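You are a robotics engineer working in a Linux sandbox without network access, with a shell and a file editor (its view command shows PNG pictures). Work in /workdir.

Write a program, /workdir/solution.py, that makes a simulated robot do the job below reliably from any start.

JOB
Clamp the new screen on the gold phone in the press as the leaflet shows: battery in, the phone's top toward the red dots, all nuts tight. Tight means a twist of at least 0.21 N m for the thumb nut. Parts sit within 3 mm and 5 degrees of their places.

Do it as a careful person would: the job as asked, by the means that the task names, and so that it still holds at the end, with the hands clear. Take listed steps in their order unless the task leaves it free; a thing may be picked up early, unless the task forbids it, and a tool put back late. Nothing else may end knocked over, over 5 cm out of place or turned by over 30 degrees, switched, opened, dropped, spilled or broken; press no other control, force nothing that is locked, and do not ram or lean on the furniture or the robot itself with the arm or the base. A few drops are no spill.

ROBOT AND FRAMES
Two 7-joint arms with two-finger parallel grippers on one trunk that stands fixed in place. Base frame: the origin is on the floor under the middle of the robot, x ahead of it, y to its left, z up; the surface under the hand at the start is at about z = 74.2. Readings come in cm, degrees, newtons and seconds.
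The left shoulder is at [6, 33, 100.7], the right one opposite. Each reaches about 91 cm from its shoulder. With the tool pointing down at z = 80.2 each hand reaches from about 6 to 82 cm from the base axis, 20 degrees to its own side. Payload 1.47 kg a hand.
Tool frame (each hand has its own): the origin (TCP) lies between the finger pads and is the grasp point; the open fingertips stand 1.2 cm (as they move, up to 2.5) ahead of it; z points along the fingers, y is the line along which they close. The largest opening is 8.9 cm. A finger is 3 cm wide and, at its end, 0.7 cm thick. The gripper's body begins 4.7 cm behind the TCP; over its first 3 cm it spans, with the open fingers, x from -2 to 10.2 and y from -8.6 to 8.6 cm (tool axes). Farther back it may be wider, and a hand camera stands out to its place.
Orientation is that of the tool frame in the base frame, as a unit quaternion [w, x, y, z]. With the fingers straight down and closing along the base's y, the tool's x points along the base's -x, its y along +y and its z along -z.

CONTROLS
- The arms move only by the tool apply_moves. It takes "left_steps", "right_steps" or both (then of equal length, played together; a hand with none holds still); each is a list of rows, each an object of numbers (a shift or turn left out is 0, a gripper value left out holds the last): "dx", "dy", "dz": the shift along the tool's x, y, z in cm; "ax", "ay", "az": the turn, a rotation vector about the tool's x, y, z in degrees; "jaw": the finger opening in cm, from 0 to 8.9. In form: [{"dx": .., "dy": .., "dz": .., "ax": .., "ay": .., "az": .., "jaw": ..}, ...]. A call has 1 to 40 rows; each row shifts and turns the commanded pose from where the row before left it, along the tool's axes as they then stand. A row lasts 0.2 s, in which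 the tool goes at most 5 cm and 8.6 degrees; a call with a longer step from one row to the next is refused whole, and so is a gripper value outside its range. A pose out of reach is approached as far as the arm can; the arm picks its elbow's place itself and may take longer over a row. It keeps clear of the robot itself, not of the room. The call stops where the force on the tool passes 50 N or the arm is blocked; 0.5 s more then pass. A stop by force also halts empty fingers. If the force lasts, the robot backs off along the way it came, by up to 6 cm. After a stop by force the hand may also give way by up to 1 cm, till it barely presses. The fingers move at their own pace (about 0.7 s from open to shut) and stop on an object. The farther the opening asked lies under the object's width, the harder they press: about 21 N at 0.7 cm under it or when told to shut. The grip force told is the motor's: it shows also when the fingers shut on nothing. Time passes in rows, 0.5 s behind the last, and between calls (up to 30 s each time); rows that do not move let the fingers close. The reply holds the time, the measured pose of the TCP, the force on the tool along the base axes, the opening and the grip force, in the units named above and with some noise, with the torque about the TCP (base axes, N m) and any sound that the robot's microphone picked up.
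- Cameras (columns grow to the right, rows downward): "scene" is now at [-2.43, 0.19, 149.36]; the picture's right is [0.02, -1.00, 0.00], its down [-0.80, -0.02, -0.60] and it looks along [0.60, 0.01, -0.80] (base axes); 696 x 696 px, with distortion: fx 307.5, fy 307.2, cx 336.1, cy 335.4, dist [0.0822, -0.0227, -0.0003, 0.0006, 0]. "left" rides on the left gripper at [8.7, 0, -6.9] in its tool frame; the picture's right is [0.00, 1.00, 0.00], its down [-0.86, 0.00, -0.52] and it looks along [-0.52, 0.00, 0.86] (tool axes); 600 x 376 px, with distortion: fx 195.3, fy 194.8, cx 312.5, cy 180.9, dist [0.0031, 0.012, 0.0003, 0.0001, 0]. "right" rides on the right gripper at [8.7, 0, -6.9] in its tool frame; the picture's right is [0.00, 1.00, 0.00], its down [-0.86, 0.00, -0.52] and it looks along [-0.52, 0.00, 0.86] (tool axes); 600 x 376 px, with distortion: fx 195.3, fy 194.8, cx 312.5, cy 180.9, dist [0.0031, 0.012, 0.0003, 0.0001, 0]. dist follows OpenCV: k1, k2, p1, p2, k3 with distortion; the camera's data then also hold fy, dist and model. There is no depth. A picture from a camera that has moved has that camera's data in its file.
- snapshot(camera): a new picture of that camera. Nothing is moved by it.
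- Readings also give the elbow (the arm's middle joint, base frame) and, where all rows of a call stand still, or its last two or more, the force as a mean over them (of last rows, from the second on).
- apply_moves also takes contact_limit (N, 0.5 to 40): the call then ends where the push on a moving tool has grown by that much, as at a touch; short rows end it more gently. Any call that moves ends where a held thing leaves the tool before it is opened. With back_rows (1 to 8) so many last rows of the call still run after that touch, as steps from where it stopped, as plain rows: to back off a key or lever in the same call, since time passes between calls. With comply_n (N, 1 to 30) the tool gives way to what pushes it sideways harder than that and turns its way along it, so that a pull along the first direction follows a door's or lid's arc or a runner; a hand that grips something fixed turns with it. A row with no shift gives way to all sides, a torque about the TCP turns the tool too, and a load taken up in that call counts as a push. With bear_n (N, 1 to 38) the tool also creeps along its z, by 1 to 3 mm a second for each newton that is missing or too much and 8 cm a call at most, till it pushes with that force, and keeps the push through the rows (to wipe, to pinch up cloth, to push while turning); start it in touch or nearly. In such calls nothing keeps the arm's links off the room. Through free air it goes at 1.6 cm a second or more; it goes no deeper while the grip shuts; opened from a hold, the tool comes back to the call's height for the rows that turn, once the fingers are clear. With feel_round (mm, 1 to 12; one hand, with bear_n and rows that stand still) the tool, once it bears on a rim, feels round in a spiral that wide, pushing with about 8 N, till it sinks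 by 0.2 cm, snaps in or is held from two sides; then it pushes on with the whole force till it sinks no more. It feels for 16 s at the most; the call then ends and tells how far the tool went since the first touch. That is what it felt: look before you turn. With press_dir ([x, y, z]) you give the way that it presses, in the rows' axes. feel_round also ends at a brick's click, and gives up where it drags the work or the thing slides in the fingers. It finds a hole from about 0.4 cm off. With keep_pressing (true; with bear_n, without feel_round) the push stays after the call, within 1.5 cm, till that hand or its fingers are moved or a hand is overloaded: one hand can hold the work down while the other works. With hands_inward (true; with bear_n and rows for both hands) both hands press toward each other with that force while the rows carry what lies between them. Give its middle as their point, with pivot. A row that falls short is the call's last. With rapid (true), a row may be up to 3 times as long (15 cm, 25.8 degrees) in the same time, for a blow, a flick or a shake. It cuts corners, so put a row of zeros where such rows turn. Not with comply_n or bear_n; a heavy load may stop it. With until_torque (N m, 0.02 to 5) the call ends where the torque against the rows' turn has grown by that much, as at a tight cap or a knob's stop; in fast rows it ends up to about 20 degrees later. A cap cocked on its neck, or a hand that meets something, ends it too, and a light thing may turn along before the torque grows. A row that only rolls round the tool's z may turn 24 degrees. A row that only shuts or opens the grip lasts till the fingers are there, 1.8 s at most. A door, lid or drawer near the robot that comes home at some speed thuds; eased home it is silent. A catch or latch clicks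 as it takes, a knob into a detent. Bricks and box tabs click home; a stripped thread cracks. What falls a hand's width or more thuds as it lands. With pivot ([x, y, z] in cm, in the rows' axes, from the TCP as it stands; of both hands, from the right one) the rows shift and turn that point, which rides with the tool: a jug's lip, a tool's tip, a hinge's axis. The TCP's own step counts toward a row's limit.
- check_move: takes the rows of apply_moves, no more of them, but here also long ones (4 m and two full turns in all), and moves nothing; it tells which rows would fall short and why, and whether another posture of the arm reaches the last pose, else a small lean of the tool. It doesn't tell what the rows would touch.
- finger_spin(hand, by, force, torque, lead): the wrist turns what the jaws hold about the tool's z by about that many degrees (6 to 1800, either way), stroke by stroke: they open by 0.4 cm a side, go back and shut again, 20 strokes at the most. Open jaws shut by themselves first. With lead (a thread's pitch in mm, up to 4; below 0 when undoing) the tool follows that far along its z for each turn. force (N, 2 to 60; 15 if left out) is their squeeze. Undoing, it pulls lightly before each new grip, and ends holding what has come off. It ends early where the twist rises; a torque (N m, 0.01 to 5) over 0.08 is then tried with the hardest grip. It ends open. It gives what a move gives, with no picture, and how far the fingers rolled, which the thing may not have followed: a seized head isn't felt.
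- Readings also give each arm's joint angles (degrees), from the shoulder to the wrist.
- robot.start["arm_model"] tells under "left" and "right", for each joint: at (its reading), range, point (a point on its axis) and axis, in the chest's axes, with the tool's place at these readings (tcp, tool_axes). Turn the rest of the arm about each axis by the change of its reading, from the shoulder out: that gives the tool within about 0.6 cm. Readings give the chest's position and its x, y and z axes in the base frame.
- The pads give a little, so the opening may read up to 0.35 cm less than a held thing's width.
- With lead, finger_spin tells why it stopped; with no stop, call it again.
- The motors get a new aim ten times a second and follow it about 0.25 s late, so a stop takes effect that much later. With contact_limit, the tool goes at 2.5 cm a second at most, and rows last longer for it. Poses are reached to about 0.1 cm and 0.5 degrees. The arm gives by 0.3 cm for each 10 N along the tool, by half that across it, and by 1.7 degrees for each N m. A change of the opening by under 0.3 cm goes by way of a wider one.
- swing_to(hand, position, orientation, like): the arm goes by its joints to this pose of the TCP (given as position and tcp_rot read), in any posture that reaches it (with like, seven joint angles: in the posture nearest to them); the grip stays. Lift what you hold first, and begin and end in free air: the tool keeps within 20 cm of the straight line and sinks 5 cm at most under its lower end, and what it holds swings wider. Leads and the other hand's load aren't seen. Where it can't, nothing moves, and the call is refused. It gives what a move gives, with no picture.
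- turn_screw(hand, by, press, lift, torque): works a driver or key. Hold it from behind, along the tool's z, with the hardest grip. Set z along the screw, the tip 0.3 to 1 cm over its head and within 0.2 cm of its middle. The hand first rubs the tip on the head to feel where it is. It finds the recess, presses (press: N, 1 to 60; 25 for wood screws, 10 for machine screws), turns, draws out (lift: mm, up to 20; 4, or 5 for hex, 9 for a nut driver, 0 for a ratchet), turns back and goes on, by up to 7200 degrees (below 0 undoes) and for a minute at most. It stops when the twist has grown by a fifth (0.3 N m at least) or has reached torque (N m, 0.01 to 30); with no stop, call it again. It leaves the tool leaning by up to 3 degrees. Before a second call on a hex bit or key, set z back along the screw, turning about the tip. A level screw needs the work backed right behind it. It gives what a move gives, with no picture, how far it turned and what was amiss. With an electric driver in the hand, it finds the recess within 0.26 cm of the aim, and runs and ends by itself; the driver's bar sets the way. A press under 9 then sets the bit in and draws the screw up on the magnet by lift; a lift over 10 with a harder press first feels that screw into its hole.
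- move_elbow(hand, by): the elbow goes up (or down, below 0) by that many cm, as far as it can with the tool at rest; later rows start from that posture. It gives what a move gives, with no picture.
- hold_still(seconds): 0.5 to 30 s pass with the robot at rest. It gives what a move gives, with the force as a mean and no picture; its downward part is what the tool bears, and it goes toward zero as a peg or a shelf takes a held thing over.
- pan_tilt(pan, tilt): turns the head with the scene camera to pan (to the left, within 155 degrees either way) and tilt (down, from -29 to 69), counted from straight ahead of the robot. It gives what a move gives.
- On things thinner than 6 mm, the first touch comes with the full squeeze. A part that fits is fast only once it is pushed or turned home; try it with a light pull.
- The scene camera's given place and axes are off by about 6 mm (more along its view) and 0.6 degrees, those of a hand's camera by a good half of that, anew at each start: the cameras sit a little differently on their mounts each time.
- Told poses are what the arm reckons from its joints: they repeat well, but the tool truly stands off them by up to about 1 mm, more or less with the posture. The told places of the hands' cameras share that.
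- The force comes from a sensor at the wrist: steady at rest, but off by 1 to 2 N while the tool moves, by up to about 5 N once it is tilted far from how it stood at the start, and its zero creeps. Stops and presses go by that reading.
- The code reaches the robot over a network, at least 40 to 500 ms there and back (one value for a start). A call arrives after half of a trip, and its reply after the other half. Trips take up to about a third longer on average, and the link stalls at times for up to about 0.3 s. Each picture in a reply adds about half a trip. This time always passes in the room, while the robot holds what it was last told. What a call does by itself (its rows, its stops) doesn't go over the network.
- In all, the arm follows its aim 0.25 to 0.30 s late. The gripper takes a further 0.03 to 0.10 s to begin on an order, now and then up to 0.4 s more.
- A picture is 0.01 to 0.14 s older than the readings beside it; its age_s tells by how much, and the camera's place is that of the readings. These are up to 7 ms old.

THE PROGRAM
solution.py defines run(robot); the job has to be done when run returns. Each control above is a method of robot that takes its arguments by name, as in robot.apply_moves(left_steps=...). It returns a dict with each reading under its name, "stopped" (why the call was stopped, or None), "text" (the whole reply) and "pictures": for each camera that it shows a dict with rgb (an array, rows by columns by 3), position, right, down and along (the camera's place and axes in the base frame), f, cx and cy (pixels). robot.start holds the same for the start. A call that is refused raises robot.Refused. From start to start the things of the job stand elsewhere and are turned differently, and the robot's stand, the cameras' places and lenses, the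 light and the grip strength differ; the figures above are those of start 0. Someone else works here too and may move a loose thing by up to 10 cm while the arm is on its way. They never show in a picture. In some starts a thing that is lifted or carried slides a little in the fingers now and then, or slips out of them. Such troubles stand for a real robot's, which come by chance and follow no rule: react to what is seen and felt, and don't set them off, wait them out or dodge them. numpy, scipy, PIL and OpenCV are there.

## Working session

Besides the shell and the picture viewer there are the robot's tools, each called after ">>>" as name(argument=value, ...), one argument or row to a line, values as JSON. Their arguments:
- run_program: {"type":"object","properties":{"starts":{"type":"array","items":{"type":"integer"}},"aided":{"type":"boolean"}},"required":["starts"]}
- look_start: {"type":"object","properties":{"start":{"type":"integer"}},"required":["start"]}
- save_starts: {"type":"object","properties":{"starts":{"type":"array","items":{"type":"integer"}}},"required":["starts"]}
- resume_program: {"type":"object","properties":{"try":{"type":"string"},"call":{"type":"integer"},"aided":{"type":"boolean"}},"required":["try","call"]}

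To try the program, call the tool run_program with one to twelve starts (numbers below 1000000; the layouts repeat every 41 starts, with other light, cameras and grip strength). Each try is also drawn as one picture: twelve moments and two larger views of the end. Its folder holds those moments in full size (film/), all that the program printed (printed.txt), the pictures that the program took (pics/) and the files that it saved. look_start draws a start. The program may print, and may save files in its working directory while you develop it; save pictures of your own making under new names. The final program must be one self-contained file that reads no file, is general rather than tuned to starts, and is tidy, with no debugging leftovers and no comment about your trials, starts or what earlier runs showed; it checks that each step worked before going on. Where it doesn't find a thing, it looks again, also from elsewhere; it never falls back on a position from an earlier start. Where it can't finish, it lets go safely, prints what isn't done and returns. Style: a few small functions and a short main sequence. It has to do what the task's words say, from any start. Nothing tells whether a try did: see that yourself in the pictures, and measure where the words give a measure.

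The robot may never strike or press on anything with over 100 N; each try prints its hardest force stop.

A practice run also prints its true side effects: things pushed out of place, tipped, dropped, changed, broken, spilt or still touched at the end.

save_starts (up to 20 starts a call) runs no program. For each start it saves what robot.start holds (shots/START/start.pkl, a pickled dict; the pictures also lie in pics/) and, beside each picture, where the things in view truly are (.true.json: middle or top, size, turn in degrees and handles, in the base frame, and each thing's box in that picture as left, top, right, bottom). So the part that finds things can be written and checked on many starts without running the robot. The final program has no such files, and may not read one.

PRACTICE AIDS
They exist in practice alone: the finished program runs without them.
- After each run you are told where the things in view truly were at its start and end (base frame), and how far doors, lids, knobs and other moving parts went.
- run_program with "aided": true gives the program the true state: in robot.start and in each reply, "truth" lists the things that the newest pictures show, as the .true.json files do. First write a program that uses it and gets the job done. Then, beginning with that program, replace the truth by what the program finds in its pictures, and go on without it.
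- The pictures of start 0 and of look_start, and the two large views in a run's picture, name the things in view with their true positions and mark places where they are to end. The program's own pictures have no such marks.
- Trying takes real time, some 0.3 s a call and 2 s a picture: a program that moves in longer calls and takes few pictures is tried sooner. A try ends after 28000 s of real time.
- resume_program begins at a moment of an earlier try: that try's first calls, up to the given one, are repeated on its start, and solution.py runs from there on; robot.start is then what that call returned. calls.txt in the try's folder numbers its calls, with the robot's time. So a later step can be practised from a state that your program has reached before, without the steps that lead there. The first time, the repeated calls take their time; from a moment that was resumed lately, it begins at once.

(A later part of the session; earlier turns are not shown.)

```bash
cd /workdir && cat src/e_bench.py src/f_plan.py
```

```text
# ---------------------------------------------------------------- getting about the bench

HEIGHTS = (4, 6, 8, 9.5, 11, 14, 18, 22, 27)


class Thing:
    """A part on the bench. Its shape is its kind unless it has tipped over. Merit tells how surely it was seen,
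    and is 0 while it has to be looked for; berth is where it lay at first; misses are the tool poses from which
    it could not be taken."""

    def __init__(self, kind, pose, merit=1.0):
        self.kind, self.shape, self.pose, self.merit, self.berth, self.misses = kind, kind, pose, merit, level(pose), []

    @property
    def boxes(self):
        return self.shape.boxes(self.pose)


class Bench:
    """The arms, the parts that lie loose and those that are in the press."""

    def __init__(self, robot):
        self.left, self.right = self.arms = Arm(robot, "left"), Arm(robot, "right")
        self.loose, self.placed, self.leaflet = [], [], leaflet(19, -26, 52)

    @property
    def fixed(self):
        return [*ROOM, self.leaflet, *PRESS_PLATE]

    @property
    def busy(self):
        """The arm that is at work; the other one waits at its home."""
        return max(self.arms, key=lambda arm: apart(arm.pose, arm.home))

    def boxes(self, *but):
        """All that is known to be in the way, but for these things; the table comes first."""
        things = [thing for thing in self.placed + self.loose if thing.merit and thing not in but]
        return np.array(self.fixed + POSTS + [b for thing in things for b in thing.boxes])


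def route(arm, start, goal, body, obstacles, slack=0.0):
    """The lowest way to the goal on which the body, given in the tool's frame, stays clear:
    the poses up and across, and those down; None if there is no such way."""
    def clearance(pose):
        return gap(carry_boxes(pose, body), obstacles)

    def at_height(pose, height):
        return raised(pose, max(0.0, height - pose[2, 3]))

    needed = min(0.3, clearance(start), clearance(goal)) - 0.1
    nearer = [frame(-10) @ start, frame(-10) @ goal]
    for height, corners in itertools.product(HEIGHTS, ([], nearer[:1], nearer[1:], nearer)):
        stops = [at_height(pose, height) for pose in (start, *corners, goal)]
        across = [pose for a, b in zip(stops, stops[1:]) for pose in arm.between(a, b)]
        up, down = arm.between(start, stops[0]), arm.between(stops[-1], goal)
        reached = [stops[0], *across] if height > start[2, 3] else across
        least = min(0.8, clearance(stops[0]), clearance(stops[-1])) - 0.05
        if (least > 0.3 and all(clearance(pose) > least for pose in across)
                and all(clearance(pose) > needed for pose in up + down)
                and all(arm.posture(pose, slack, 10.5) is not None for pose in reached)):
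            return up + across, down
    return None


def travel(bench, arm, goal, thing=None, load=()):
    """Takes the hand, and the thing in it whose boxes are load, to the goal; the other hand makes room."""
    for other in bench.arms:
        if other is not arm and goal is not arm.home and apart(other.pose, other.home) > 2:
            travel(bench, other, other.home)
    body, obstacles = [*hand_boxes(round(arm.width, 1)), *load], bench.boxes(thing)
    for slack, stops in itertools.product((0.5, 1.2), ([arm.aim, goal], [arm.aim, arm.home, goal])):
        legs = [route(arm, a, b, body, obstacles, slack) for a, b in zip(stops, stops[1:])]
        if all(legs):
            break
    else:
        raise Trouble(f"no free way for the {arm.side} hand")
    for over, down in legs:
        arm.follow(over)
        arm.straighten()
        if norm((down[-1] - arm.aim)[:3, 3]) > 0.2:
            arm.follow(down)
    if norm((arm.pose - goal)[:3, 3]) > 0.6:
        raise Trouble(f"the {arm.side} hand fell short")


# ---------------------------------------------------------------- finding the press and the parts

def find_press(bench):
    """Makes the press, as seen from afar, the origin of both arms."""
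    for arm in bench.arms:
        arm.swing(arm.home)
        arm.gains = white_balance(arm.look().picture["rgb"])
    for arm, y in itertools.product(bench.arms, (10, -4)):
        arm.swing(hand_at(-2, y * arm.sign, 26, 0, 20))
        view = arm.look()
        for _, pose in detect(view, PRESS, frame(y=5), (18, 26), count=3):
            pose, quality = fit([view], PRESS, pose, (1, 1, 0.3, 3, 0.01, 0.01))
            if quality > 0.5:
                bench.left.origin = bench.right.origin = arm.origin @ level(pose)
                return
        arm.swing(arm.home)
    raise Trouble("the press was not found")


def solve_mount(arm, sightings, press, z_spread):
    """Fits the camera's mount error and the press's pose to the press's edges in several views."""
    cameras = [edges.view.camera for edges in sightings]

    def misses(x):
        for edges, camera in zip(sightings, cameras):
            edges.view.camera = camera @ frame(*x[:6])
        pixels = np.concatenate([edges.misses(press @ frame(*x[6:])) for edges in sightings])
        return np.r_[soften(pixels, scale), x[8] / z_spread, 0.5 * x]

    x = np.zeros(10)
    for scale in (50, 1):
        x = least_squares(misses, x).x
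    if np.median(abs(misses(x))) > 0.5:
        raise Trouble(f"the {arm.side} camera could not be set by the press")
    arm.mount_error, shift = arm.mount_error @ frame(*x[:6]), press @ frame(*x[6:])
    arm.origin = arm.origin @ shift
    for edges in sightings:
        edges.view.camera = inv(shift) @ edges.view.camera


def calibrate(bench, arm):
    """Looks at the press from several sides and touches its plate, so that hand and camera agree on where it is."""
    sightings, bearing = [], arm.bearing(np.eye(4))
    x, y = carry(frame(yaw=bearing), (-5, 0, 0))[:2]
    for z, turn, tilt in ((24, 0, 20), (14, -110, 0), (14, -40, 0), (14, 40, 0), (14, 110, 0)):
        travel(bench, arm, hand_at(x, y, z, bearing + turn, tilt))
        view = arm.look()
        for _, pose in detect(view, PRESS, np.eye(4), (2.5, 2.5), 6, 0.15):
            pose, quality = fit([view], PRESS, pose, (0.5, 0.5, 0.7, 2, 0.7, 0.7), POSTS, reaches=(6, 4, 3, 2))
            if quality > 0.4:
                sightings.append(Edges(view, PRESS, pose, 1.5, POSTS))
    if len(sightings) < 4:
        raise Trouble(f"the {arm.side} camera does not see the press")
    solve_mount(arm, sightings, np.eye(4), 0.1)
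    arm.jaw(0)
    travel(bench, arm, hand_at(-7.2, 4.6 * arm.sign, tips(0) + 2))
    if not arm.lower((tips(0) + 0.8, 0.4), (tips(0) - 1, 0.1)):
        raise Trouble("the press's plate was not felt")
    solve_mount(arm, sightings, frame(z=arm.pose[2, 3] - tips(0)), 0.001)
    arm.move(raised(arm.aim, 9), 2.5)
    arm.jaw(OPEN)


def column(shape, pose):
    """A thing's boxes drawn up into the air over it."""
    boxes = carry_boxes(frame(z=1.5), shape.boxes(pose))
    boxes[:, 3, 2] += 1.5
    return boxes


def spot(view, shape, fixed):
    """The things of a shape that the view shows lying flat on the bench or, the flat ones, on their board."""
    eye, things = view.camera[:3, 3], []
    plane = frame(eye[0], eye[1], shape.height + (TRAY if shape in FLATS else (MAT + TABLE) / 2))
    for score, pose in detect(view, shape, plane, (27, 27), count=12 if shape is PLATE else NEEDED[shape] + 4):
        pose, quality = fit([view], shape, pose, (0.5, 0.5, 0.1, 3, 0.01, 0.01), fixed, reaches=(2, 1.5))
        beside_press = abs(pose[0, 3]) > 9.3 or abs(pose[1, 3]) > 6.5
        if quality > 0.55 and beside_press and plausible(view, shape, pose) and gap(column(shape, pose), fixed) > -0.7:
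            things.append(Thing(shape, pose, score * quality * (30 / norm(pose[:3, 3] - eye)) ** 0.3))
    return things


def look_over(bench, x, y, z, tilt):
    """A view from about this place, by the nearer of the hands that get there."""
    arms = sorted(bench.arms, key=lambda arm: apart(arm.pose, frame(x, y)))
    for shift, arm in itertools.product((0, 4, -4, 8, -8, 12, -12, 16, -16), arms):
        pose = hand_at(x + shift, y, z, 0, tilt)
        if arm.posture(pose) is not None and route(arm, pose, arm.home, hand_boxes(OPEN), bench.boxes()):
            if arm.width < OPEN - 1:
                arm.rise_to(10)
                arm.jaw(OPEN)
            travel(bench, arm, pose)
            return arm.look()
    raise Trouble("no hand gets to a place to look from")


def find_leaflet(bench, views):
    """Narrows the room that is kept for the leaflet to where it stands."""
    for _, pose in detect(views[0], LEAFLET_CORNER, frame(20.4, -21, TABLE, pitch=LEAFLET_LEAN - 90), (4, 10), 3):
        pose, quality = fit(views, LEAFLET_CORNER, pose, (1, 1, 1, 2, 0.01, 2))
        if quality > 0.7:
            bench.leaflet = leaflet(pose[0, 3] - 0.3, pose[1, 3] - 0.3, 42.6)


def survey(bench):
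    """Looks over the whole bench for the loose things; of sightings that overlap, the surest counts."""
    places = ((0, -16), (12, -32), (-4, -36), (-22, -34), (-22, -12), (-22, 6), (0, 4), (-4, 24))
    views = [look_over(bench, x, y, 22, 35 if x > 10 else 25) for x, y in places]
    find_leaflet(bench, views[:2])
    seen = [thing for view in views for shape in NEEDED for thing in spot(view, shape, bench.fixed)]
    for thing in sorted(seen, key=lambda thing: -thing.merit):
        overlaps = (gap(column(thing.shape, thing.pose), column(other.shape, other.pose)) < -0.7 for other in bench.loose)
        if sum(other.shape is thing.shape for other in bench.loose) < NEEDED[thing.shape] and not any(overlaps):
            bench.loose.append(thing)


def locate(bench, views, thing, shape, x, y):
    """The thing's pose and its quality as two views show it in this shape round this place, at any height and lean."""
    twins = [other for other in bench.loose + bench.placed if other.kind is thing.kind and other is not thing]
    blinds, taken = bench.boxes(thing), bench.fixed + [b for twin in twins for b in twin.boxes]

    def ranked(results):
        fresh = [(pose, quality) for pose, quality in results
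                 if lean_of(pose) < 42 and plausible(views[0], shape, pose) and gap(shape.boxes(pose), taken) > -0.35]
        return sorted(fresh, key=lambda result: 0.02 * lean_of(result[0]) / shape.size[0] - result[1])

    found = ranked(fit(views, shape, pose, (0.5, 0.5, 0.8, 4, 8, 8), blinds, reaches=(6, 4, 3, 2))
                   for view, height in itertools.product(views, (-1.2, 0.3, 1.8, 3.3, 4.8, 6.3))
                   for _, pose in detect(view, shape, frame(x, y, height + shape.height), (14, 14), count=len(twins) + 3))
    turns = [frame(pitch=pitch, roll=roll) for pitch in (0, -12, 12) for roll in (0, -15, 15)]
    if shape in (BUFFER_ON_RIM, NUT_ON_RIM):
        turns = [frame(yaw=yaw) for yaw in range(0, shape.period, 30)]
    found = ranked(fit(views, shape, guess, (0.5, 0.5, 0.5, 4, 6, 6), blinds)
                   for pose, _ in found[:4] for guess in [level(pose), *(pose @ turn for turn in turns)])
    return found[0] if found else (thing.pose, 0.0)


def look_for(bench, thing):
    """Finds the thing anew: first round the place where it was last, then all over the bench.
    A tipped thing shows few marks, so a sighting of that counts for less."""
    last, places, sightings = thing.pose[:2, 3], itertools.product((-22, 0, 20), (-32, -11, 10, 30)), []
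    for x, y in [last, *sorted(places, key=lambda place: norm(place - last))]:
        views = [look_over(bench, x - 4, np.clip(y, -31, 30) + aside, 15, 20) for aside in (-5, 5)]
        for shape in (thing.kind, *TIPPED.get(thing.kind, ())):
            pose, quality = locate(bench, views, thing, shape, x, y)
            sightings.append((quality - 0.2 * (shape is not thing.kind), shape, pose))
        merit, shape, pose = max(sightings, key=lambda sighting: sighting[0])
        if merit > 0.7:
            break
    if merit < 0.56:
        raise Trouble(f"the {thing.kind.name} is not to be seen")
    thing.shape, thing.pose, thing.merit = shape, shape.settled(pose), merit
# ---------------------------------------------------------------- choosing a grip

# For each shape: (direction of the tool's x, place on the part, width, depth of the fingertips, cost).
HOLDS = {STOP: [(0, 0, 0, 2.4, 1.5, 0), (90, 0, 0.3, 7.4, 1.5, 1)],
         **{shape: [(90, 0, 0, 7.4, 1.9, 0)] for shape in TIPPED[STOP]},
         **{shape: [(0, x, 0, 5.84, depth, abs(x)) for x in (0, 1, -1, 3, -3, 4.5, -4.5)]
            for shape, depth in ((PAD, 0.7), (PHONE, 0.75), (SCREEN, 0.6), (PLATE, 0.9))},
         BATTERY: [(0, x, 0, 3.35, 0.5, abs(x)) for x in (0, 1.5, -1.5, 3, -3)],
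         BAR: [(0, x, 0, 2.0, 0.95, abs(x) / 1.5) for x in (0, 1.5, -1.5, 3.5, -3.5)],
         BUFFER: [(yaw, 0, 0, 1.9, 0.8, 0) for yaw in range(0, 180, 15)],
         NUT: [(yaw, 0, 0, 2.76, 1.15, 0) for yaw in range(0, 180, 15)]}
# (tilt of the hand, how far the pads' middle lies beside the part)
LEANS = [(0, 0), (0, 0.9), (0, -0.9), (8, 0.5), (16, 0.9), (24, 0.9), (32, 0.9), (40, 0.9), (48, 0.9),
         (-10, -0.6), (-20, -0.9), (-30, -0.9)]
HOVER, FIRST_TURN = 5.0, 200


class Grip:
    """A way to hold a part. The fingers come at the pose start, opened by room to each side, and hold it at pose,
    both in the part's frame; a bar that they meet askew swings round between them."""

    def __init__(self, hold, side, lean, room, skew):
        (yaw, x, y, self.width, self.depth, cost), (self.tilt, aside) = hold, lean
        height = (1.5 - abs(aside)) * abs(np.sin(np.radians(self.tilt))) - self.depth
        self.yaw, self.centred = yaw + side, not (self.tilt or aside)
        self.pose = hand_at(x, y, height, self.yaw, self.tilt) @ frame(aside, 0, -tips(self.width))
        self.start = frame(x, y, yaw=skew) @ frame(-x, -y) @ self.pose
        self.opening = min(OPEN, self.width + 2 * room + abs(skew) / 11)
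        self.cost = cost + abs(self.tilt) / 10 + (self.tilt < 0) + 1.2 * abs(aside) + 3 * (0.8 - room) + abs(skew) / 7


@functools.cache
def grips_for(shape):
    skews = (0, 22, -22, 45, -45) if shape is BAR else (0,)
    return [Grip(*choice) for choice in itertools.product(HOLDS[shape], (0, 180), LEANS, (0.8, 0.35), skews)]


def awkwardness(arm, tool):
    """How far the wrist is turned from its middle, as a cost."""
    return (wrap(yaw_of(tool) - arm.bearing(tool) / 2) / 110) ** 2


def workable(arm, shape, grip, tool, opening, obstacles, margin=0.12):
    """Whether the hand can come straight down to the tool pose, shut on a part there, and take that away.
    The less the margin, the more the arm may stretch."""
    states, slack = [(0, opening), (0, grip.width), (HOVER / 2, opening), (HOVER, opening)], 0.6 * (margin < 0)
    body = hand_boxes(opening) + shape.boxes(inv(grip.pose))
    return (all(gap(carry_boxes(raised(tool, height), hand_boxes(jaw)), obstacles) > margin for height, jaw in states)
            and all(arm.posture(raised(tool, height), slack) is not None for height in (0, HOVER))
            and route(arm, raised(tool, 2), arm.home, body, obstacles, slack))


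def ways_to_take(bench, thing, pose, grips, margin=0.12):
    """The arms and grips that can take the thing at this pose, the best first."""
    def cost(way):
        arm, tool = way[0], pose @ way[1].start
        missed = sum(abs(wrap(yaw_of(tool) - yaw_of(miss), 180)) < 25 for miss in thing.misses if apart(tool, miss) < 1.3)
        return way[1].cost + awkwardness(arm, tool) + 0.3 * (arm.sign * (pose[1, 3] + 4) < 0) + 2.5 * missed

    obstacles = bench.boxes(thing)
    as_it_lies = min(0.0, gap(thing.shape.boxes(pose), obstacles)) - 0.01
    for arm, grip in sorted(itertools.product(bench.arms, grips), key=cost):
        if (gap(thing.shape.boxes(pose @ grip.start @ inv(grip.pose)), obstacles) > as_it_lies
                and workable(arm, thing.shape, grip, pose @ grip.start, grip.opening, obstacles, margin)):
            yield arm, grip


def best_turn(bench, arm, thing, grip, seat):
    """The seat, turned to the likeness of it that suits the hand best; None if none suits it."""
    obstacles = bench.boxes(thing, *(other for other in bench.placed if other.shape in FLATS))
    lead = frame(yaw=-FIRST_TURN / 2 * (thing.shape is NUT))
    turned = sorted((seat @ frame(yaw=yaw) for yaw in range(0, 360, thing.shape.period or 15)),
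                    key=lambda pose: awkwardness(arm, pose @ lead @ grip.pose))
    return next((pose for pose in turned
                 if workable(arm, thing.shape, grip, pose @ grip.pose, grip.width + 0.8, obstacles)), None)


def direct_way(bench, thing, pose, seat):
    """The arm, grip and seat's pose with which the thing goes from this pose to its seat, or None."""
    grips = [grip for grip in grips_for(thing.shape)
             if grip.centred or thing.shape is not NUT and abs(grip.tilt) <= 16]
    for arm, grip in itertools.islice(ways_to_take(bench, thing, pose, grips), 24):
        goal = best_turn(bench, arm, thing, grip, seat)
        if goal is not None:
            return arm, grip, goal
    return None


def free_spots(bench, thing):
    """Places on the bench where the thing can be put down to be gripped anew; roomy ones that both hands reach first."""
    def room(spot):
        return gap([box((-reach, reach), (-reach, reach), (0, 9), frame(*spot[:2, 3], -1))], obstacles)

    def cost(spot):
        reached = sum(arm.posture(hand_at(*spot[:2, 3], 2, arm.bearing(spot))) is not None for arm in bench.arms)
        return apart(spot, frame(-8, -10)) / 12 - room(spot) - 3 * reached

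    obstacles, reach = bench.boxes(thing)[1:], thing.shape.size[0] / 2 + 1
    spots = [frame(x, y, (TABLE + MAT) / 2 + thing.shape.height)
             for x in range(-26, 15, 4) for y in range(-35, 18, 4) if x < -16 or y < 0]
    return sorted((spot for spot in spots if room(spot) > 0), key=cost)


def ways_to_park(bench, arm, thing, grip):
    """Poses at which this grip can put the thing down. A flat one goes back onto the ribs of its board;
    a tipped one is set on an edge, leaning so far that it falls back onto its flat side."""
    _, width, height = thing.shape.size
    leans = [np.eye(4)] if thing.shape is thing.kind else [
        frame(0, 0, -height, roll=55 * side) @ frame(0, side * width / 2, height) for side in (1, -1)]
    goals = [thing.berth, thing.berth @ frame(yaw=180)] * (thing.shape in FLATS)
    goals += [spot @ frame(yaw=arm.bearing(spot) + yaw - grip.yaw) @ lean
              for spot in free_spots(bench, thing) for yaw in (0, 45, -45, 90, -90) for lean in leans]
    obstacles = bench.boxes(thing)
    return (goal for goal in goals if workable(arm, thing.shape, grip, goal @ grip.pose, grip.width + 0.8, obstacles))


def plan(bench, thing, seat):
    """An arm, a grip, a goal and whether that is the seat; if not, it is a spot from which the seat can be reached."""
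    tipped = thing.shape is not thing.kind
    way = not tipped and direct_way(bench, thing, thing.pose, seat)
    if way:
        return *way, True
    grips = grips_for(thing.shape)
    for margin in (0.12, -0.3, -0.7):
        for arm, grip in itertools.islice(ways_to_take(bench, thing, thing.pose, grips, margin), 6):
            for goal in itertools.islice(ways_to_park(bench, arm, thing, grip), 20):
                if tipped or direct_way(bench, thing, goal, seat):
                    return arm, grip, goal, False
    raise Trouble(f"no grip reaches the {thing.shape.name}")
```

```bash
cd /workdir && cat src/g_steps.py; cat dev/t12.py dev/t13.py dev/x2.py dev/x3.py
```

```text
# ---------------------------------------------------------------- taking and placing

SEARCH = [(0, 0), (0, 0), (0.1, 0), (-0.1, 0), (0, 0.1), (0, -0.1), (0.1, 0.1), (-0.1, -0.1), (0.1, -0.1), (-0.1, 0.1)]
BATTERY_TOP, NUT_TOP, PITCH = 1.0, 6.55, 1.25
TIGHT, VERY_TIGHT = 0.22, 0.3


def find_again(bench, views, thing, span):
    """Corrects the thing's pose by close views; raises if it no longer lies about there."""
    guesses = [thing.pose] + [pose for _, pose in detect(views[-1], thing.shape, thing.pose, (span, span), 9, 0.1)]
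    pose, quality = best_fit(views, thing.shape, guesses, (0.4, 0.4, 0.15, 3, 1.5, 1.5), bench.boxes(thing))
    if quality < 0.55 or not plausible(views[0], thing.shape, pose):
        raise Trouble(f"the {thing.shape.name} is not where it was seen")
    thing.pose = thing.shape.settled(pose)


def take(bench, arm, thing, grip):
    """Grips the thing and lifts it a little; gives its pose in the tool's frame."""
    def over(height):
        return raised(thing.pose @ grip.start, height)

    arm.jaw(grip.opening)
    travel(bench, arm, over(HOVER))
    views = []
    for span, start, end, step, limit in ((1.5, HOVER, grip.depth + 0.5, 0.5, 5), (0.6, grip.depth + 0.4, 0, 0.2, 3)):
        views.append(arm.look())
        find_again(bench, views, thing, span)
        arm.align(over(start), exactly=not end)
        if arm.lower((over(end)[2, 3], step), limit=limit):
            arm.move(raised(arm.aim, max(0.0, tips(grip.width) - tips(grip.opening) - 0.15)))
        if arm.pose[2, 3] > over(end + max(0.55 * grip.depth, grip.depth - 0.5))[2, 3]:
            thing.misses.append(over(0))
            raise Trouble(f"something is in the way to the {thing.shape.name}")
    arm.jaw(grip.width - 0.8)
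    if not -0.5 < arm.width - grip.width < 0.25:
        thing.misses.append(over(0))
        arm.jaw(grip.opening)
        raise Trouble(f"the fingers did not get the {thing.shape.name}")
    off, arm.grip = inv(arm.pose) @ thing.pose @ grip.start, grip
    arm.move(raised(arm.aim, 2), 0.5)
    return frame(off[0, 3], 0, off[2, 3], pitch=turn_of(off)[1]) @ inv(grip.pose)


def in_hand(view, thing, held, grip):
    """The held thing's pose in the tool's frame, as the view shows it; it may have slid or swung between the pads."""
    def shifted(slide, sink, swing):
        return view.tool @ held @ frame(yaw=grip.yaw) @ frame(slide, 0, -sink, pitch=swing) @ frame(yaw=-grip.yaw)

    spread = (0.3, 0.1, 0.1 if thing.shape.period else 0.04, 0.5, 1.5, 0.5)
    pose, quality = fit([view], thing.shape, shifted(0, 0, 0), spread, yaw=grip.yaw)
    if quality < 0.7:
        starts = itertools.product((0, 0.4, -0.4, 0.8, -0.8, 1.2, -1.2), (0, 0.3), (0, 8, -8, 16, -16, 24, -24))
        pose, quality = best_fit([view], thing.shape, itertools.starmap(shifted, starts), spread, yaw=grip.yaw)
    off = inv(view.tool) @ pose @ grip.pose
    slide, swing = (0.4, 6) if thing.shape is NUT else (1.3, 9)
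    if quality < 0.5 or abs(off[0, 3]) > slide or abs(turn_of(off)[1]) > swing:
        raise Trouble(f"the {thing.shape.name} has moved in the fingers")
    return inv(view.tool) @ pose


def press_in(bench, view, blinds=()):
    """Where the view shows the press: the arm's reckoning differs a little from posture to posture."""
    blinds = [*blinds, *POSTS, *(b for thing in bench.placed for b in thing.boxes)]
    return fit([view], PRESS, np.eye(4), (0.1, 0.1, 0.05, 0.2, 0.01, 0.01), blinds, reaches=(3, 2, 1.5))[0]


def let_go(arm):
    grip, arm.grip = arm.grip, None
    arm.jaw(grip.width + 0.8)
    arm.move(raised(arm.aim, 1 + grip.depth), 0.7)


def drop_in(arm, shape, z, entry):
    """Lowers the tool to the height z, with the part's guides beginning entry above that; tells whether it got there."""
    slack = 1.0 if shape is BATTERY else np.clip(entry - 0.5, 0.25, 1.0)
    touched = arm.lower((z + entry - 0.3, 0.1), (z + 0.6, 0.4), (z - 0.1, 0.1))
    if touched and shape not in FLATS and arm.pose[2, 3] > z + slack:
        arm.bear([{}] * 3, feel_round=4 if shape is BUFFER else 3)
        touched = arm.pose[2, 3] < z + slack or arm.lower((z - 0.1, 0.15))
        slack = entry - 0.8 if shape is BUFFER else slack
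    return not touched or arm.pose[2, 3] < z + slack


def start_thread(arm, held, z):
    """Feels the nut onto the stud's tip and gives it a first turn; tells whether a light pull then meets the thread."""
    arm.lower((z - 0.8, 0.1))
    arm.bear([{}] * 3, feel_round=3)
    turn = dict(zip(("ax", "ay", "az"), (-8 * arm.pose[2, :3]).round(2).tolist()))
    arm.bear([turn] * (FIRST_TURN // 8), pivot=carry(held, (0, 0, -1.2)).round(2).tolist())
    arm.move(raised(arm.aim, 0.1))
    stopped = arm.glide(arm.between(arm.aim, raised(arm.aim, 0.6), 0.1), contact_limit=3)
    return bool(stopped) and arm.loaded


def insert(bench, arm, thing, held, seat, guides):
    """Brings the held thing over its guides, whose top is at the given height, and into them."""
    entry = guides + thing.shape.height - seat[2, 3]
    travel(bench, arm, raised(seat, entry + 0.8) @ inv(held), thing, thing.shape.boxes(held))
    for offset in SEARCH[:None if thing.shape in FLATS else 4]:
        view = arm.look()
        held = in_hand(view, thing, held, arm.grip)
        goal = press_in(bench, view, thing.shape.boxes(view.tool @ held)) @ frame(*offset) @ seat @ inv(held)
        arm.align(raised(goal, entry + 0.4))
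        z, start = goal[2, 3], arm.aim
        if start_thread(arm, held, z + entry) if thing.shape is NUT else drop_in(arm, thing.shape, z, entry):
            return
        if not arm.loaded:
            raise Trouble(f"the {thing.shape.name} has left the fingers")
        sunk = z + entry - arm.pose[2, 3]
        if thing.shape in (STOP, BAR, BUFFER) and abs(sunk) < 0.9:
            held = inv(arm.pose) @ raised(arm.pose @ held, sunk)
        arm.rise_to(start[2, 3])
        arm.move(start)
    raise Trouble(f"the {thing.shape.name} does not go in")


def put_down(bench, arm, thing, goal, held, load):
    """Sets the held thing down at about this pose, by touch."""
    tool = goal @ inv(held)
    travel(bench, arm, raised(tool, 2), thing, load)
    arm.lower((tool[2, 3] + 0.6, 0.3), (tool[2, 3] - 0.6, 0.15))
    thing.pose = goal
    let_go(arm)


def bring(bench, thing, seat, guides):
    """One trip with the thing; tells whether that was to its seat, and not only to a handier place."""
    arm, grip, goal, direct = plan(bench, thing, seat)
    held = take(bench, arm, thing, grip)
    if direct:
        insert(bench, arm, thing, held, goal, guides)
        thing.pose = goal
        let_go(arm)
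    else:
        put_down(bench, arm, thing, goal, held, thing.shape.boxes(held))
        if thing.shape is not thing.kind:
            look_for(bench, thing)
    return direct


def recover(bench, thing):
    """Puts the thing down if a hand still holds it, unfolds a wrist that is bent backward, and looks for the thing."""
    for arm in bench.arms:
        if arm.grip and arm.loaded:
            goal, held = next(ways_to_park(bench, arm, thing, arm.grip), thing.berth), inv(arm.grip.pose)
            put_down(bench, arm, thing, goal, held, thing.shape.boxes(frame(z=1.5) @ held))
        elif arm.grip:
            thing.pose, arm.grip = arm.pose, None
        if arm.joints[5] < 0:
            arm.glide(arm.between(arm.aim, raised(arm.aim, 15)))
            arm.swing(arm.home)
    look_for(bench, thing)


# ---------------------------------------------------------------- finishing and checking a step

def hand_over(bench, thing, opening):
    """Brings an upright hand, opened so far, over a thing in the press; the hand that is there is taken first."""
    arm = bench.busy
    if apart(arm.pose, thing.pose) > 2 or lean_of(arm.pose) > 7:
        grips = [grip for grip in grips_for(thing.shape) if grip.centred]
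        arm, grip = next(ways_to_take(bench, thing, level(thing.pose), grips, -0.7), (None, None))
        if arm is None:
            raise Trouble(f"no hand gets over the {thing.shape.name}")
        arm.jaw(opening)
        travel(bench, arm, raised(level(thing.pose) @ grip.pose, grip.depth + 2))
    arm.jaw(opening)
    return arm


def bed_in(bench, battery, seat):
    """Feels whether the battery lies on the floor of its bay. If it does not, the shut fingers slide it toward
    the bay, and then rub it off the brim."""
    def bedded():
        arm.rise_to(z + 1.2)
        arm.lower((z + 0.8, 0.3), (z - 0.4, 0.1))
        return arm.pose[2, 3] < z + 0.15

    arm, z = hand_over(bench, battery, 0), BATTERY_TOP + tips(0)
    arm.align(hand_at(*battery.pose[:2, 3], z + 1.4, yaw_of(arm.pose)))
    way, down = (seat - battery.pose)[:2, 3] @ arm.pose[:2, :2], bedded()
    if not down and norm(way) > 0.05:
        arm.bear([dict(zip(("dx", "dy"), (0.1 * way / norm(way)).round(2).tolist()))] * int(10 * norm(way) + 2.5))
        down = bedded()
    if not down:
        arm.bear([{}] * 3, feel_round=2)
        down = bedded()
    arm.rise_to(z + 1.4)
    arm.jaw(5)
    if not down:
        raise Trouble("the battery is not down in its bay")


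def tighten(bench, nut, seat):
    """Turns the nut on this seat until it is tight, and then a little more, as far as the fingers' hold allows."""
    def spin(by, torque):
        if arm.lower((z, 0.3), limit=5):
            raise Trouble("something is in the way to a thumb nut")
        arm.align(hand_at(*seat[:2, 3], z, yaw_of(arm.pose)))
        stop = arm.call("finger_spin", hand=arm.side, by=by, lead=PITCH, torque=torque)
        arm.jaw(opening)
        arm.unwind()
        hard = re.search(r"too hard.* ([\d.]+) N m", stop)
        return "torque" in stop or bool(hard) and float(hard[1]) >= TIGHT

    opening, z = NUT.size[0] + 1.4, NUT_TOP - 0.95 + tips(NUT.size[0])
    arm = hand_over(bench, nut, opening)
    arm.align(hand_at(*seat[:2, 3], arm.pose[2, 3], yaw_of(arm.pose)))
    if not any(spin(1800, TIGHT) for _ in range(6)):
        raise Trouble("a thumb nut does not get tight")
    if not spin(720, VERY_TIGHT):
        spin(720, VERY_TIGHT)
    arm.rise_to(z + 2.2)


def miss_of(thing, seat):
    """How far, in cm and degrees, the thing is off its seat, given that it may look the same when turned."""
    off = inv(seat) @ thing.pose
    yaw = wrap(yaw_of(off), thing.shape.period) if thing.shape.period else 0
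    return off[:3, 3], np.hypot(yaw, lean_of(off))


def sits(thing, seat):
    shift, turn = miss_of(thing, seat)
    return norm(shift) < 0.3 and turn < 4


def check_seat(bench, thing, seat):
    """Looks whether the thing sits on its seat."""
    arm = bench.busy
    arm.move(raised(arm.aim, 3), 2.5)
    view = arm.look()
    press = press_in(bench, view, thing.shape.boxes(seat))
    blinds = POSTS + [b for other in bench.placed if other.shape is STOP for b in other.boxes]
    spread = (0.3, 0.3, 0.02 if thing.shape is BATTERY else 0.15, 2, 1, 1)
    pose, quality = fit([view], thing.shape, press @ seat, spread, blinds)
    thing.pose = inv(press) @ pose
    if quality < 0.4 or not sits(thing, seat):
        raise Trouble(f"the {thing.shape.name} does not sit right")


def fell_in(thing, seat):
    """Whether the thing already lies on its seat, or so near it that bedding it in or tightening it does the rest."""
    shift, turn = miss_of(thing, seat)
    if thing.shape is BATTERY:
        return norm(shift[:2]) < 2.5 and turn < (25 if shift[2] < 0.32 else 4)
    return sits(thing, seat) or thing.shape is NUT and norm(shift[:2]) < 0.45 and turn < 12


def install(bench, shape, seat, guides):
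    """Brings a loose thing of this shape to its seat."""
    if not any(thing.kind is shape for thing in bench.loose):
        bench.loose.append(Thing(shape, frame(0, 24 if shape in FLATS else -20, TRAY + shape.height), merit=0.0))
    thing = min((thing for thing in bench.loose if thing.kind is shape), key=lambda thing: apart(thing.pose, seat))
    for _ in range(8):
        try:
            if not thing.merit:
                recover(bench, thing)
            there = sits(thing, seat)
            if fell_in(thing, seat) or bring(bench, thing, seat, guides):
                if shape is BATTERY:
                    bed_in(bench, thing, seat)
                if shape is NUT:
                    tighten(bench, thing, seat)
                if not there:
                    check_seat(bench, thing, seat)
                bench.loose.remove(thing)
                return bench.placed.append(thing)
        except Trouble as trouble:
            print("Trying again:", trouble)
            thing.merit = 0.0
    raise Trouble(f"the {shape.name} is not in place")


def steps(bench):
    """The leaflet's steps as (shape, seat, height of the top of its guides)."""
    for side in (1, -1):
        yield STOP, frame(7.45 * side, 0, STOP_TOP, 90 * side), PIN_TOP
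    yield PAD, frame(z=0.5), STOP_TOP
    yield PHONE, frame(z=1.1), STOP_TOP
    phone = bench.placed[3].pose
    yield BATTERY, frame(*phone[:2, 3], BATTERY_TOP, yaw_of(phone)) @ frame(-0.48, -0.87), 1.4
    for shape, top in ((SCREEN, 1.4), (PAD, 1.9), (PLATE, 2.9)):
        yield shape, frame(z=top), STOP_TOP
    for side in (1, -1):
        yield BAR, frame(3.8 * side, 0, 4.1, 90), STUD_TOP
    for shape, top in ((BUFFER, 5.1), (NUT, NUT_TOP)):
        for x, y in STUDS:
            yield shape, frame(x, y, top), STUD_TOP


def withdraw(bench):
    """Takes both hands up and away; what one still holds, it first sets down under itself."""
    for arm in bench.arms:
        try:
            if arm.loaded:
                arm.lower((TABLE + tips(arm.width), 0.4))
                arm.jaw(arm.width + 1)
            if apart(arm.pose, arm.home) > 2:
                arm.rise_to(12)
                travel(bench, arm, arm.home)
        except Trouble as trouble:
            print(f"The {arm.side} hand is not back:", trouble)


def run(robot):
    bench = Bench(robot)
    try:
        find_press(bench)
        for arm in bench.arms:
            calibrate(bench, arm)
        survey(bench)
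        for shape, seat, guides in steps(bench):
            install(bench, shape, seat, guides)
    except Trouble as trouble:
        print("The job is not done:", trouble)
    withdraw(bench)
"""locate with all variants on logged look_for views: t12.py RUN STEP v1,v2 ..."""
exec(open('dev/r.py').read().split("if __name__")[0])
def bench_of(R,step):
    r=Fake(0); r.start.update(R.L['start']); b=Bench(r); st=[s for c,s in R.L['states'] if len(s['placed'])==step][0]
    for a,(o,m,g) in zip(b.arms,st['arms']): a.origin=o
    b.loose=[Thing(BY[x[0]],x[1],x[2]) for x in st['loose']]; b.placed=[Thing(BY[x[0]],x[1],x[2]) for x in st['placed']]
    b.leaflet=leaflet(20.3,-21.3,42.6)
    return b
if __name__=='__main__':
    R=Run(sys.argv[1]); b=bench_of(R,int(sys.argv[2])); kind=[s for s in NEEDED if sys.argv[3] in s.name][0]; ims=[]
    th=min((t for t in b.loose if t.kind is kind),key=lambda t:apart(t.pose,frame(*eval(os.environ.get('NEAR','7.45,0')))))
    for a in sys.argv[4:]:
        views=[R.view(int(n)) for n in a.split(',')]; c=np.mean([v.tool[:2,3] for v in views],0)+(4,0)
        for shape in (kind,*TIPPED.get(kind,())):
            t0=time.time(); pose,q=locate(b,views,th,shape,*c); print(a,shape.name,show(pose),round(q,2),round(time.time()-t0),flush=True)
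            if q>0.55: ims+=[ov(v,[(shape,pose)],maxw=280,text=f'{v.n} {q:.2f}') for v in views]
    if ims: sheet(ims,out=os.environ.get('OUT','ov.png'))
exec(open('dev/r.py').read().split("if __name__")[0])
src=open('dev/t12.py').read(); exec(src[src.index('def bench_of'):src.rindex('if __name__')])
for r,shape,pose in (('26_18',STOP_ON_EARS,frame(-15.65,3.36,2.24,-56.3)),('26_5',STOP_ON_BACK,frame(-14.17,-5.88,2.33,73.4))):
    R=Run(r); b=bench_of(R,0); seat=frame(7.45,0,2.3,90)
    th=min((t for t in b.loose if t.kind is STOP),key=lambda t:apart(t.pose,seat)); th.shape=shape
    for p in [pose]+[frame(x,y,2.3,yaw) for x,y,yaw in ((-14,-20,0),(14,-10,90),(12,10,30),(-2,-12,0))]:
        th.pose=p; t0=time.time()
        try:
            arm,grip,goal,direct=plan(b,th,seat); T=goal@grip.pose
            print(r,show(p)[:4],arm.side,grip.yaw,grip.tilt,'goal',show(goal),'tool',show(T),arm.posture(T).round(),round(time.time()-t0))
        except Trouble as e: print(r,show(p),e,round(time.time()-t0))
seat=frame(7.45,0,STOP_TOP,90)
th=min((t for t in bench.loose if t.kind is STOP),key=lambda t:apart(t.pose,seat)); th.merit=0; th.pose=bench.busy.pose
_install(bench, STOP, seat, PIN_TOP)
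withdraw(bench)
phone = bench.placed[3].pose
seat=frame(*phone[:2, 3], BATTERY_TOP, yaw_of(phone)) @ frame(-0.48, -0.87)
th=[t for t in bench.loose if t.kind is BATTERY][0]; th.merit=0; th.pose=seat
_install(bench, BATTERY, seat, 1.4)
print(show(seat),show(th.pose))
withdraw(bench)
```

```bash
cd /workdir && cat dev/hooks.py dev/build.py; cat dev/r.py | head -80
```

```text
# ======================================================== DEVELOPMENT HOOKS (never in the final build)
import pickle, base64, time, sys, traceback
np.set_printoptions(precision=2, suppress=True, linewidth=170)
_print = print
LINES = []
def print(*a, loud=None):
    t = ' '.join(str(x) for x in a); LINES.append(t)
    if loud or (loud is None and not t.startswith(' ')) or t.startswith('  !!'): _print(t[:500])
LOG = dict(views={}, fits=[], states=[], calls=[]); CALLS = [0]; BENCH = [None]
def show(T): return np.r_[T[:3, 3], yaw_of(T), lean_of(T)]
def pack(bench):
    return dict(leaflet=bench.leaflet, arms=[(a.origin, a.mount_error, a.gains) for a in bench.arms],
                loose=[(t.kind.name, t.pose, t.merit, t.berth) for t in bench.loose],
                placed=[(t.shape.name, t.pose, t.merit) for t in bench.placed])
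def unpack(bench, s):
    by = {sh.name: sh for sh in NEEDED}; bench.leaflet = s.get('leaflet', leaflet(20.3, -22.5, 42.1))
    for a, (o, m, g) in zip(bench.arms, s['arms']): a.origin, a.mount_error, a.gains = o, m, g
    bench.loose = [Thing(by[x[0]], x[1], x[2]) for x in s['loose']]
    for t, x in zip(bench.loose, s['loose']):
        if len(x) > 3: t.berth = x[3]
    bench.placed = [Thing(by[n], p, m) for n, p, m in s['placed']]
_call = Arm.call
def call(self, control, **kw):
    r = _call(self, control, **kw); CALLS[0] += 1
    f = [fr.name for fr in traceback.extract_stack()[:-1] if fr.name not in ('call', 'play', 'glide', 'run', 'wrapped', '_run')][-3:]
    rep = self.reply; s = self.side
    line = (f"#{CALLS[0]} t{rep['t']:.0f} {s[0]} {control if control != 'apply_moves' else ''}{'/'.join(f)} {show(self.pose)} w{self.width} g{rep[s + '_grasp_force']}"
            f" F{rep[s + '_force']} T{rep[s + '_wrist_torque']}" + (f" STOP {r}" if r else ''))
    line = line.split('; the commanded')[0].replace('the force on the tool changed by as much as was asked', 'touch').replace('stopped in ', '').replace('<module>/', '').replace('install/', '').replace('bring/', '')
    LOG['calls'].append((CALLS[0], line, rep['text'], self.pose, self.joints, rep[s + '_elbow'], s))
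    print('   ', line)
    if control not in ('apply_moves', 'swing_to') or 'bear_n' in kw: print('      ', {k: v for k, v in rep.items() if not k.startswith(('left', 'right', 'chest', 'head', 'text', 'pictures', 'truth', 'stopped'))})
    return r
Arm.call = call
_look = Arm.look
def look(self):
    v = _look(self); CALLS[0] += 1; v.n = CALLS[0]
    LOG['views'][v.n] = dict(side=self.side, picture={k: x for k, x in v.picture.items() if k != 'rgb'}, camera=v.camera, tool=v.tool,
                             blinds=v.blinds, gains=self.gains, width=self.width, who=sys._getframe(1).f_code.co_name)
    return v
Arm.look = look
_fit = fit
def fit(views, shape, guess, spread, blinds=(), *a, **kw):
    pose, q = _fit(views, shape, guess, spread, blinds, *a, **kw); who = [f.name for f in traceback.extract_stack()[:-1] if f.name not in ('<genexpr>', '<listcomp>', 'best_fit')][-1]
    if who not in ('spot', 'locate', 'ranked') and not MANY[0]:
        LOG['fits'].append(dict(who=who, views=[v.n for v in views], shape=shape.name, guess=guess, pose=pose, q=q, blinds=np.array(blinds, np.float32)))
        d = inv(guess) @ pose
        print(f"    fit {who} {[v.n for v in views]} {shape.name} q{q:.2f} {show(pose)[:4]} d{d[:3, 3]} {turn_of(d).round(1)}")
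    return pose, q
MANY = [0]
_best_fit = best_fit
def best_fit(views, shape, guesses, spread, blinds=(), *a, **kw):
    guesses = list(guesses); MANY[0] = 1; who = [f.name for f in traceback.extract_stack()[:-1] if f.name not in ('<genexpr>', '<listcomp>')][-1]
    try: pose, q = _best_fit(views, shape, guesses, spread, blinds, *a, **kw)
    finally: MANY[0] = 0
    LOG['fits'].append(dict(who=who, views=[v.n for v in views], shape=shape.name, guess=guesses[0], pose=pose, q=q, blinds=np.array(blinds, np.float32)))
    d = inv(guesses[0]) @ pose
    print(f"    best {who} {[v.n for v in views]} {shape.name} q{q:.2f} {show(pose)} d{d[:3, 3]} {turn_of(d).round(1)}")
    return pose, q
def traced(name, after=None):
    f = globals()[name]
    def wrapped(*a, **kw):
        try: r = f(*a, **kw)
        except Trouble as e:
            print(f'  !! {name}: {e}'); raise
        if after: after(r, *a)
        return r
    globals()[name] = wrapped
def stock(r, bench, *a):
    for t in sorted(bench.loose, key=lambda t: t.shape.name): print('    stock', t.shape.name, show(t.pose)[:4], round(t.merit, 2))
traced('survey', stock)
traced('calibrate', lambda r, b, a: print('  calibrated', a.side, show(a.origin), a.mount_error[:3, 3], turn_of(a.mount_error), a.gains))
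traced('plan', lambda r, b, t, *a: print('  plan', t.shape.name, show(t.pose)[:4], r[0].side, 'yaw', r[1].yaw, 'tilt', r[1].tilt, 'open', r[1].opening, '->', show(r[2])[:4], r[3]))
traced('look_for', lambda r, b, t: print(' found', t.shape.name, show(t.pose), round(t.merit, 2), 'call', CALLS[0], loud=True))
traced('tighten', lambda r, *a: print('  tightened', r))
traced('take', lambda r, b, a, *x: print('  took', a.width, r[:3, 3]))
traced('insert', lambda r, b, a, t, *x: print('  inserted', show(a.pose)))
_install = install
def install(bench, shape, *a):
    if len(bench.placed) > SKIP[0]:
        SKIP[0] += 1; return
    SKIP[0] += 1
    if len(bench.placed) >= UNTIL: raise Trouble('until')
    LOG['states'].append((CALLS[0], pack(bench))); pickle.dump(LOG, open('log.pkl', 'wb'))
    print(f" == step {len(bench.placed)} {shape.name} call {CALLS[0]} t {bench.left.reply['t']:.0f}/{bench.right.reply['t']:.0f} real {time.time() - T0[0]:.0f}")
    return _install(bench, shape, *a)
SKIP = [0]; T0 = [0]
_Bench = Bench
def Bench(robot):
    if RESUME: robot.start.update({k: v for k, v in RESUME['start'].items() if k not in robot.start})
    LOG['start'] = {k: robot.start[k] for k in ('arm_model', 'chest axes', 'chest position')}
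    b = BENCH[0] = _Bench(robot)
    if RESUME: unpack(b, RESUME['state']); CALLS[0] = RESUME['call']
    return b
_run = run
def run(robot):
    global find_press, calibrate, survey
    T0[0] = time.time(); SKIP[0] = 0; CALLS[0] = 0
    for k in ('fits', 'states', 'calls'): LOG[k] = []
    LOG['views'] = {}; LINES.clear()
    if RESUME:
        find_press = calibrate = lambda *a: None
        real = survey
        def survey(bench):
            global survey
            survey = real
    try:
        if not (EXTRA and UNTIL == 0): _run(robot)
        else: Bench(robot)
        if EXTRA: exec(EXTRA, dict(globals(), robot=robot, bench=BENCH[0]))
    except Exception as e:
        tb = traceback.extract_tb(e.__traceback__)
        print('CRASH', repr(e), [(f.name, f.lineno) for f in tb][-6:])
    finally:
        LOG['states'].append((CALLS[0], pack(BENCH[0]))); pickle.dump(LOG, open('log.pkl', 'wb'))
        print('end call', CALLS[0], 'real', round(time.time() - T0[0])); open('log.txt', 'w').write('\n'.join(LINES) + '\n')
"""build.py [final] [resume RUN STEP] [until N] [extra FILE]"""
import sys,glob,pickle,base64
a=sys.argv[1:]
s=''.join(open(f).read().rstrip('\n')+'\n\n\n' for f in sorted(glob.glob('src/*.py'))).rstrip('\n')+'\n'
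if 'final' not in a:
    r='None'
    if 'resume' in a:
        n,*kk=a[a.index('resume')+1].split('_'); d=glob.glob(f"runs/{int(n):03d}_start"+(kk[0] if kk else '*'))[0]; L=pickle.load(open(d+'/log.pkl','rb')); k=int(a[a.index('resume')+2])
        c,st=[x for x in L['states'] if len(x[1]['placed'])==k][0]
        r=f"pickle.loads(base64.b64decode({base64.b64encode(pickle.dumps(dict(call=c,state=st,start=L['start'])))!r}))"
        print('resume',d,'call',c)
    s+=open('dev/hooks.py').read()+f"RESUME = {r}\nUNTIL = {a[a.index('until')+1] if 'until' in a else 99}\n"
    s+=f"EXTRA = {open(a[a.index('extra')+1]).read()!r}\n" if 'extra' in a else "EXTRA = None\n"
open('solution.py','w').write(s); compile(s,'solution.py','exec'); print(len(s.splitlines()),'lines')
"""helpers on a run's log"""
exec(open('dev/t1.py').read())
BY={sh.name:sh for sh in [*NEEDED,PRESS,LEAFLET_CORNER,*sum(TIPPED.values(),())]}
class Run:
    def __init__(s,n):
        n,*k=str(n).split('_'); s.d=glob.glob(f'runs/{int(n):03d}_start'+(k[0] if k else '*'))[0]; s.L=pickle.load(open(s.d+'/log.pkl','rb')); s.fits=s.L['fits']
        s.files=sorted((f for f in glob.glob(s.d+'/pics/*.png') if not os.path.basename(f).startswith('000_')),key=lambda f:int(os.path.basename(f).split('_')[0]))
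        s.files=dict(zip(sorted(s.L['views']),s.files[-len(s.L['views']):]))
    def view(s,n):
        m=s.L['views'][n]; p=dict(m['picture'],rgb=cv2.imread(s.files[n])[...,::-1].copy())
        v=View(p,m['camera'],m['tool'],m['blinds'],m['gains']); v.n=n; return v
    def calls(s,a,b):
        for c in s.L['calls']:
            if a<=c[0]<=b: print(c[1])
if __name__=='__main__' and len(sys.argv)>2 and sys.argv[0].endswith('/r.py'):
    R=Run(sys.argv[1]); what=sys.argv[2]; a=sys.argv[3:]
    if what=='calls': R.calls(int(a[0]),int(a[1]))
    if what=='pics':
        ims=[]
        for n in a:
            im=R.view(int(n)).picture['rgb'][...,::-1].copy(); cv2.putText(im,n,(4,368),0,.5,(255,0,255)); ims.append(im)
        if len(ims)<=2: ims=[cv2.resize(i,None,fx=1.5*(3-len(ims)),fy=1.5*(3-len(ims)),interpolation=cv2.INTER_CUBIC) for i in ims]
        sheet(ims)
    if what=='fits':
        lo,hi=int(a[0]),int(a[1]); who=a[2].split(',') if len(a)>2 else None; size=int(a[3]) if len(a)>3 else 360
        sheet([ov(R.view(f['views'][-1]),[(BY[f['shape']],f['pose'])],maxw=size,text=f"{f['views'][-1]} {f['who']} {f['q']:.2f}",blinds=list(f['blinds']))
               for f in R.fits if lo<=f['views'][-1]<=hi and (not who or f['who'] in who)])
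```

```bash
cd /workdir && (NEAR='7,-14' OUT=o1.png timeout 500 python dev/t12.py 30_49 16 nut 555,557 581,583 590,593 648,650 > /tmp/o1.txt 2>&1 &) ; NEAR='8.6,-30.9' OUT=o2.png timeout 500 python dev/t12.py 30_46 9 bar 289,292 294,296 298,300; NEAR='27,-30' OUT=o3.png timeout 300 python dev/t12.py 30_54 9 bar 299,301 303,305; sleep 5; cat /tmp/o1.txt
```

```text
289,292 clamp bar [  0.73 -30.4    2.23  31.95   4.58] 0.28 4
289,292 clamp bar on its side [  1.63 -31.37   0.38  31.58   5.48] 0.99 3
294,296 clamp bar [  6.31 -22.87   0.63  82.25   2.66] 0.23 4
294,296 clamp bar on its side [  1.66 -31.29   0.45  30.63  12.75] 0.79 4
298,300 clamp bar [  3.58  -1.41   6.89 -90.18  25.82] 0.48 4
298,300 clamp bar on its side [  3.54   0.31   8.17 -91.26  14.59] 0.61 3
299,301 clamp bar [ 13.76 -32.62   0.27 -11.11   6.52] 0.26 4
299,301 clamp bar on its side [ 24.04 -32.21   0.47   3.03   5.66] 0.82 4
303,305 clamp bar [ 13.99 -32.44   0.51 -13.16   9.06] 0.28 4
303,305 clamp bar on its side [ 23.96 -32.23   0.51   3.27   9.5 ] 0.82 4
555,557 thumb nut [  0.04 -14.56  -0.16  -0.03   4.01] 0.8 3
555,557 thumb nut on its rim [ -0.5  -15.     0.82 -72.53  31.84] 0.69 5
555,557 thumb nut with its hub up [  0.03 -14.55   0.29   2.97   0.44] 0.85 4
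581,583 thumb nut [-10.05 -15.07  -0.01   0.06   1.11] 0.96 3
581,583 thumb nut on its rim [-10.53 -15.57   1.43 -12.96  37.53] 0.6 4
581,583 thumb nut with its hub up [-10.04 -15.06   0.37  -0.01   1.45] 0.86 3
590,593 thumb nut [-10.06 -15.1   -0.15  -0.15   0.73] 0.88 3
590,593 thumb nut on its rim [ 2.2  -2.54  2.51  5.09  4.5 ] 0.46 4
590,593 thumb nut with its hub up [-10.06 -15.09   0.21   0.01   1.52] 0.83 3
648,650 thumb nut [ 3.8  -4.88  6.14 -0.6   2.16] 0.77 3
648,650 thumb nut on its rim [ -3.89   5.07   6.28 133.49   1.36] 0.34 5
```

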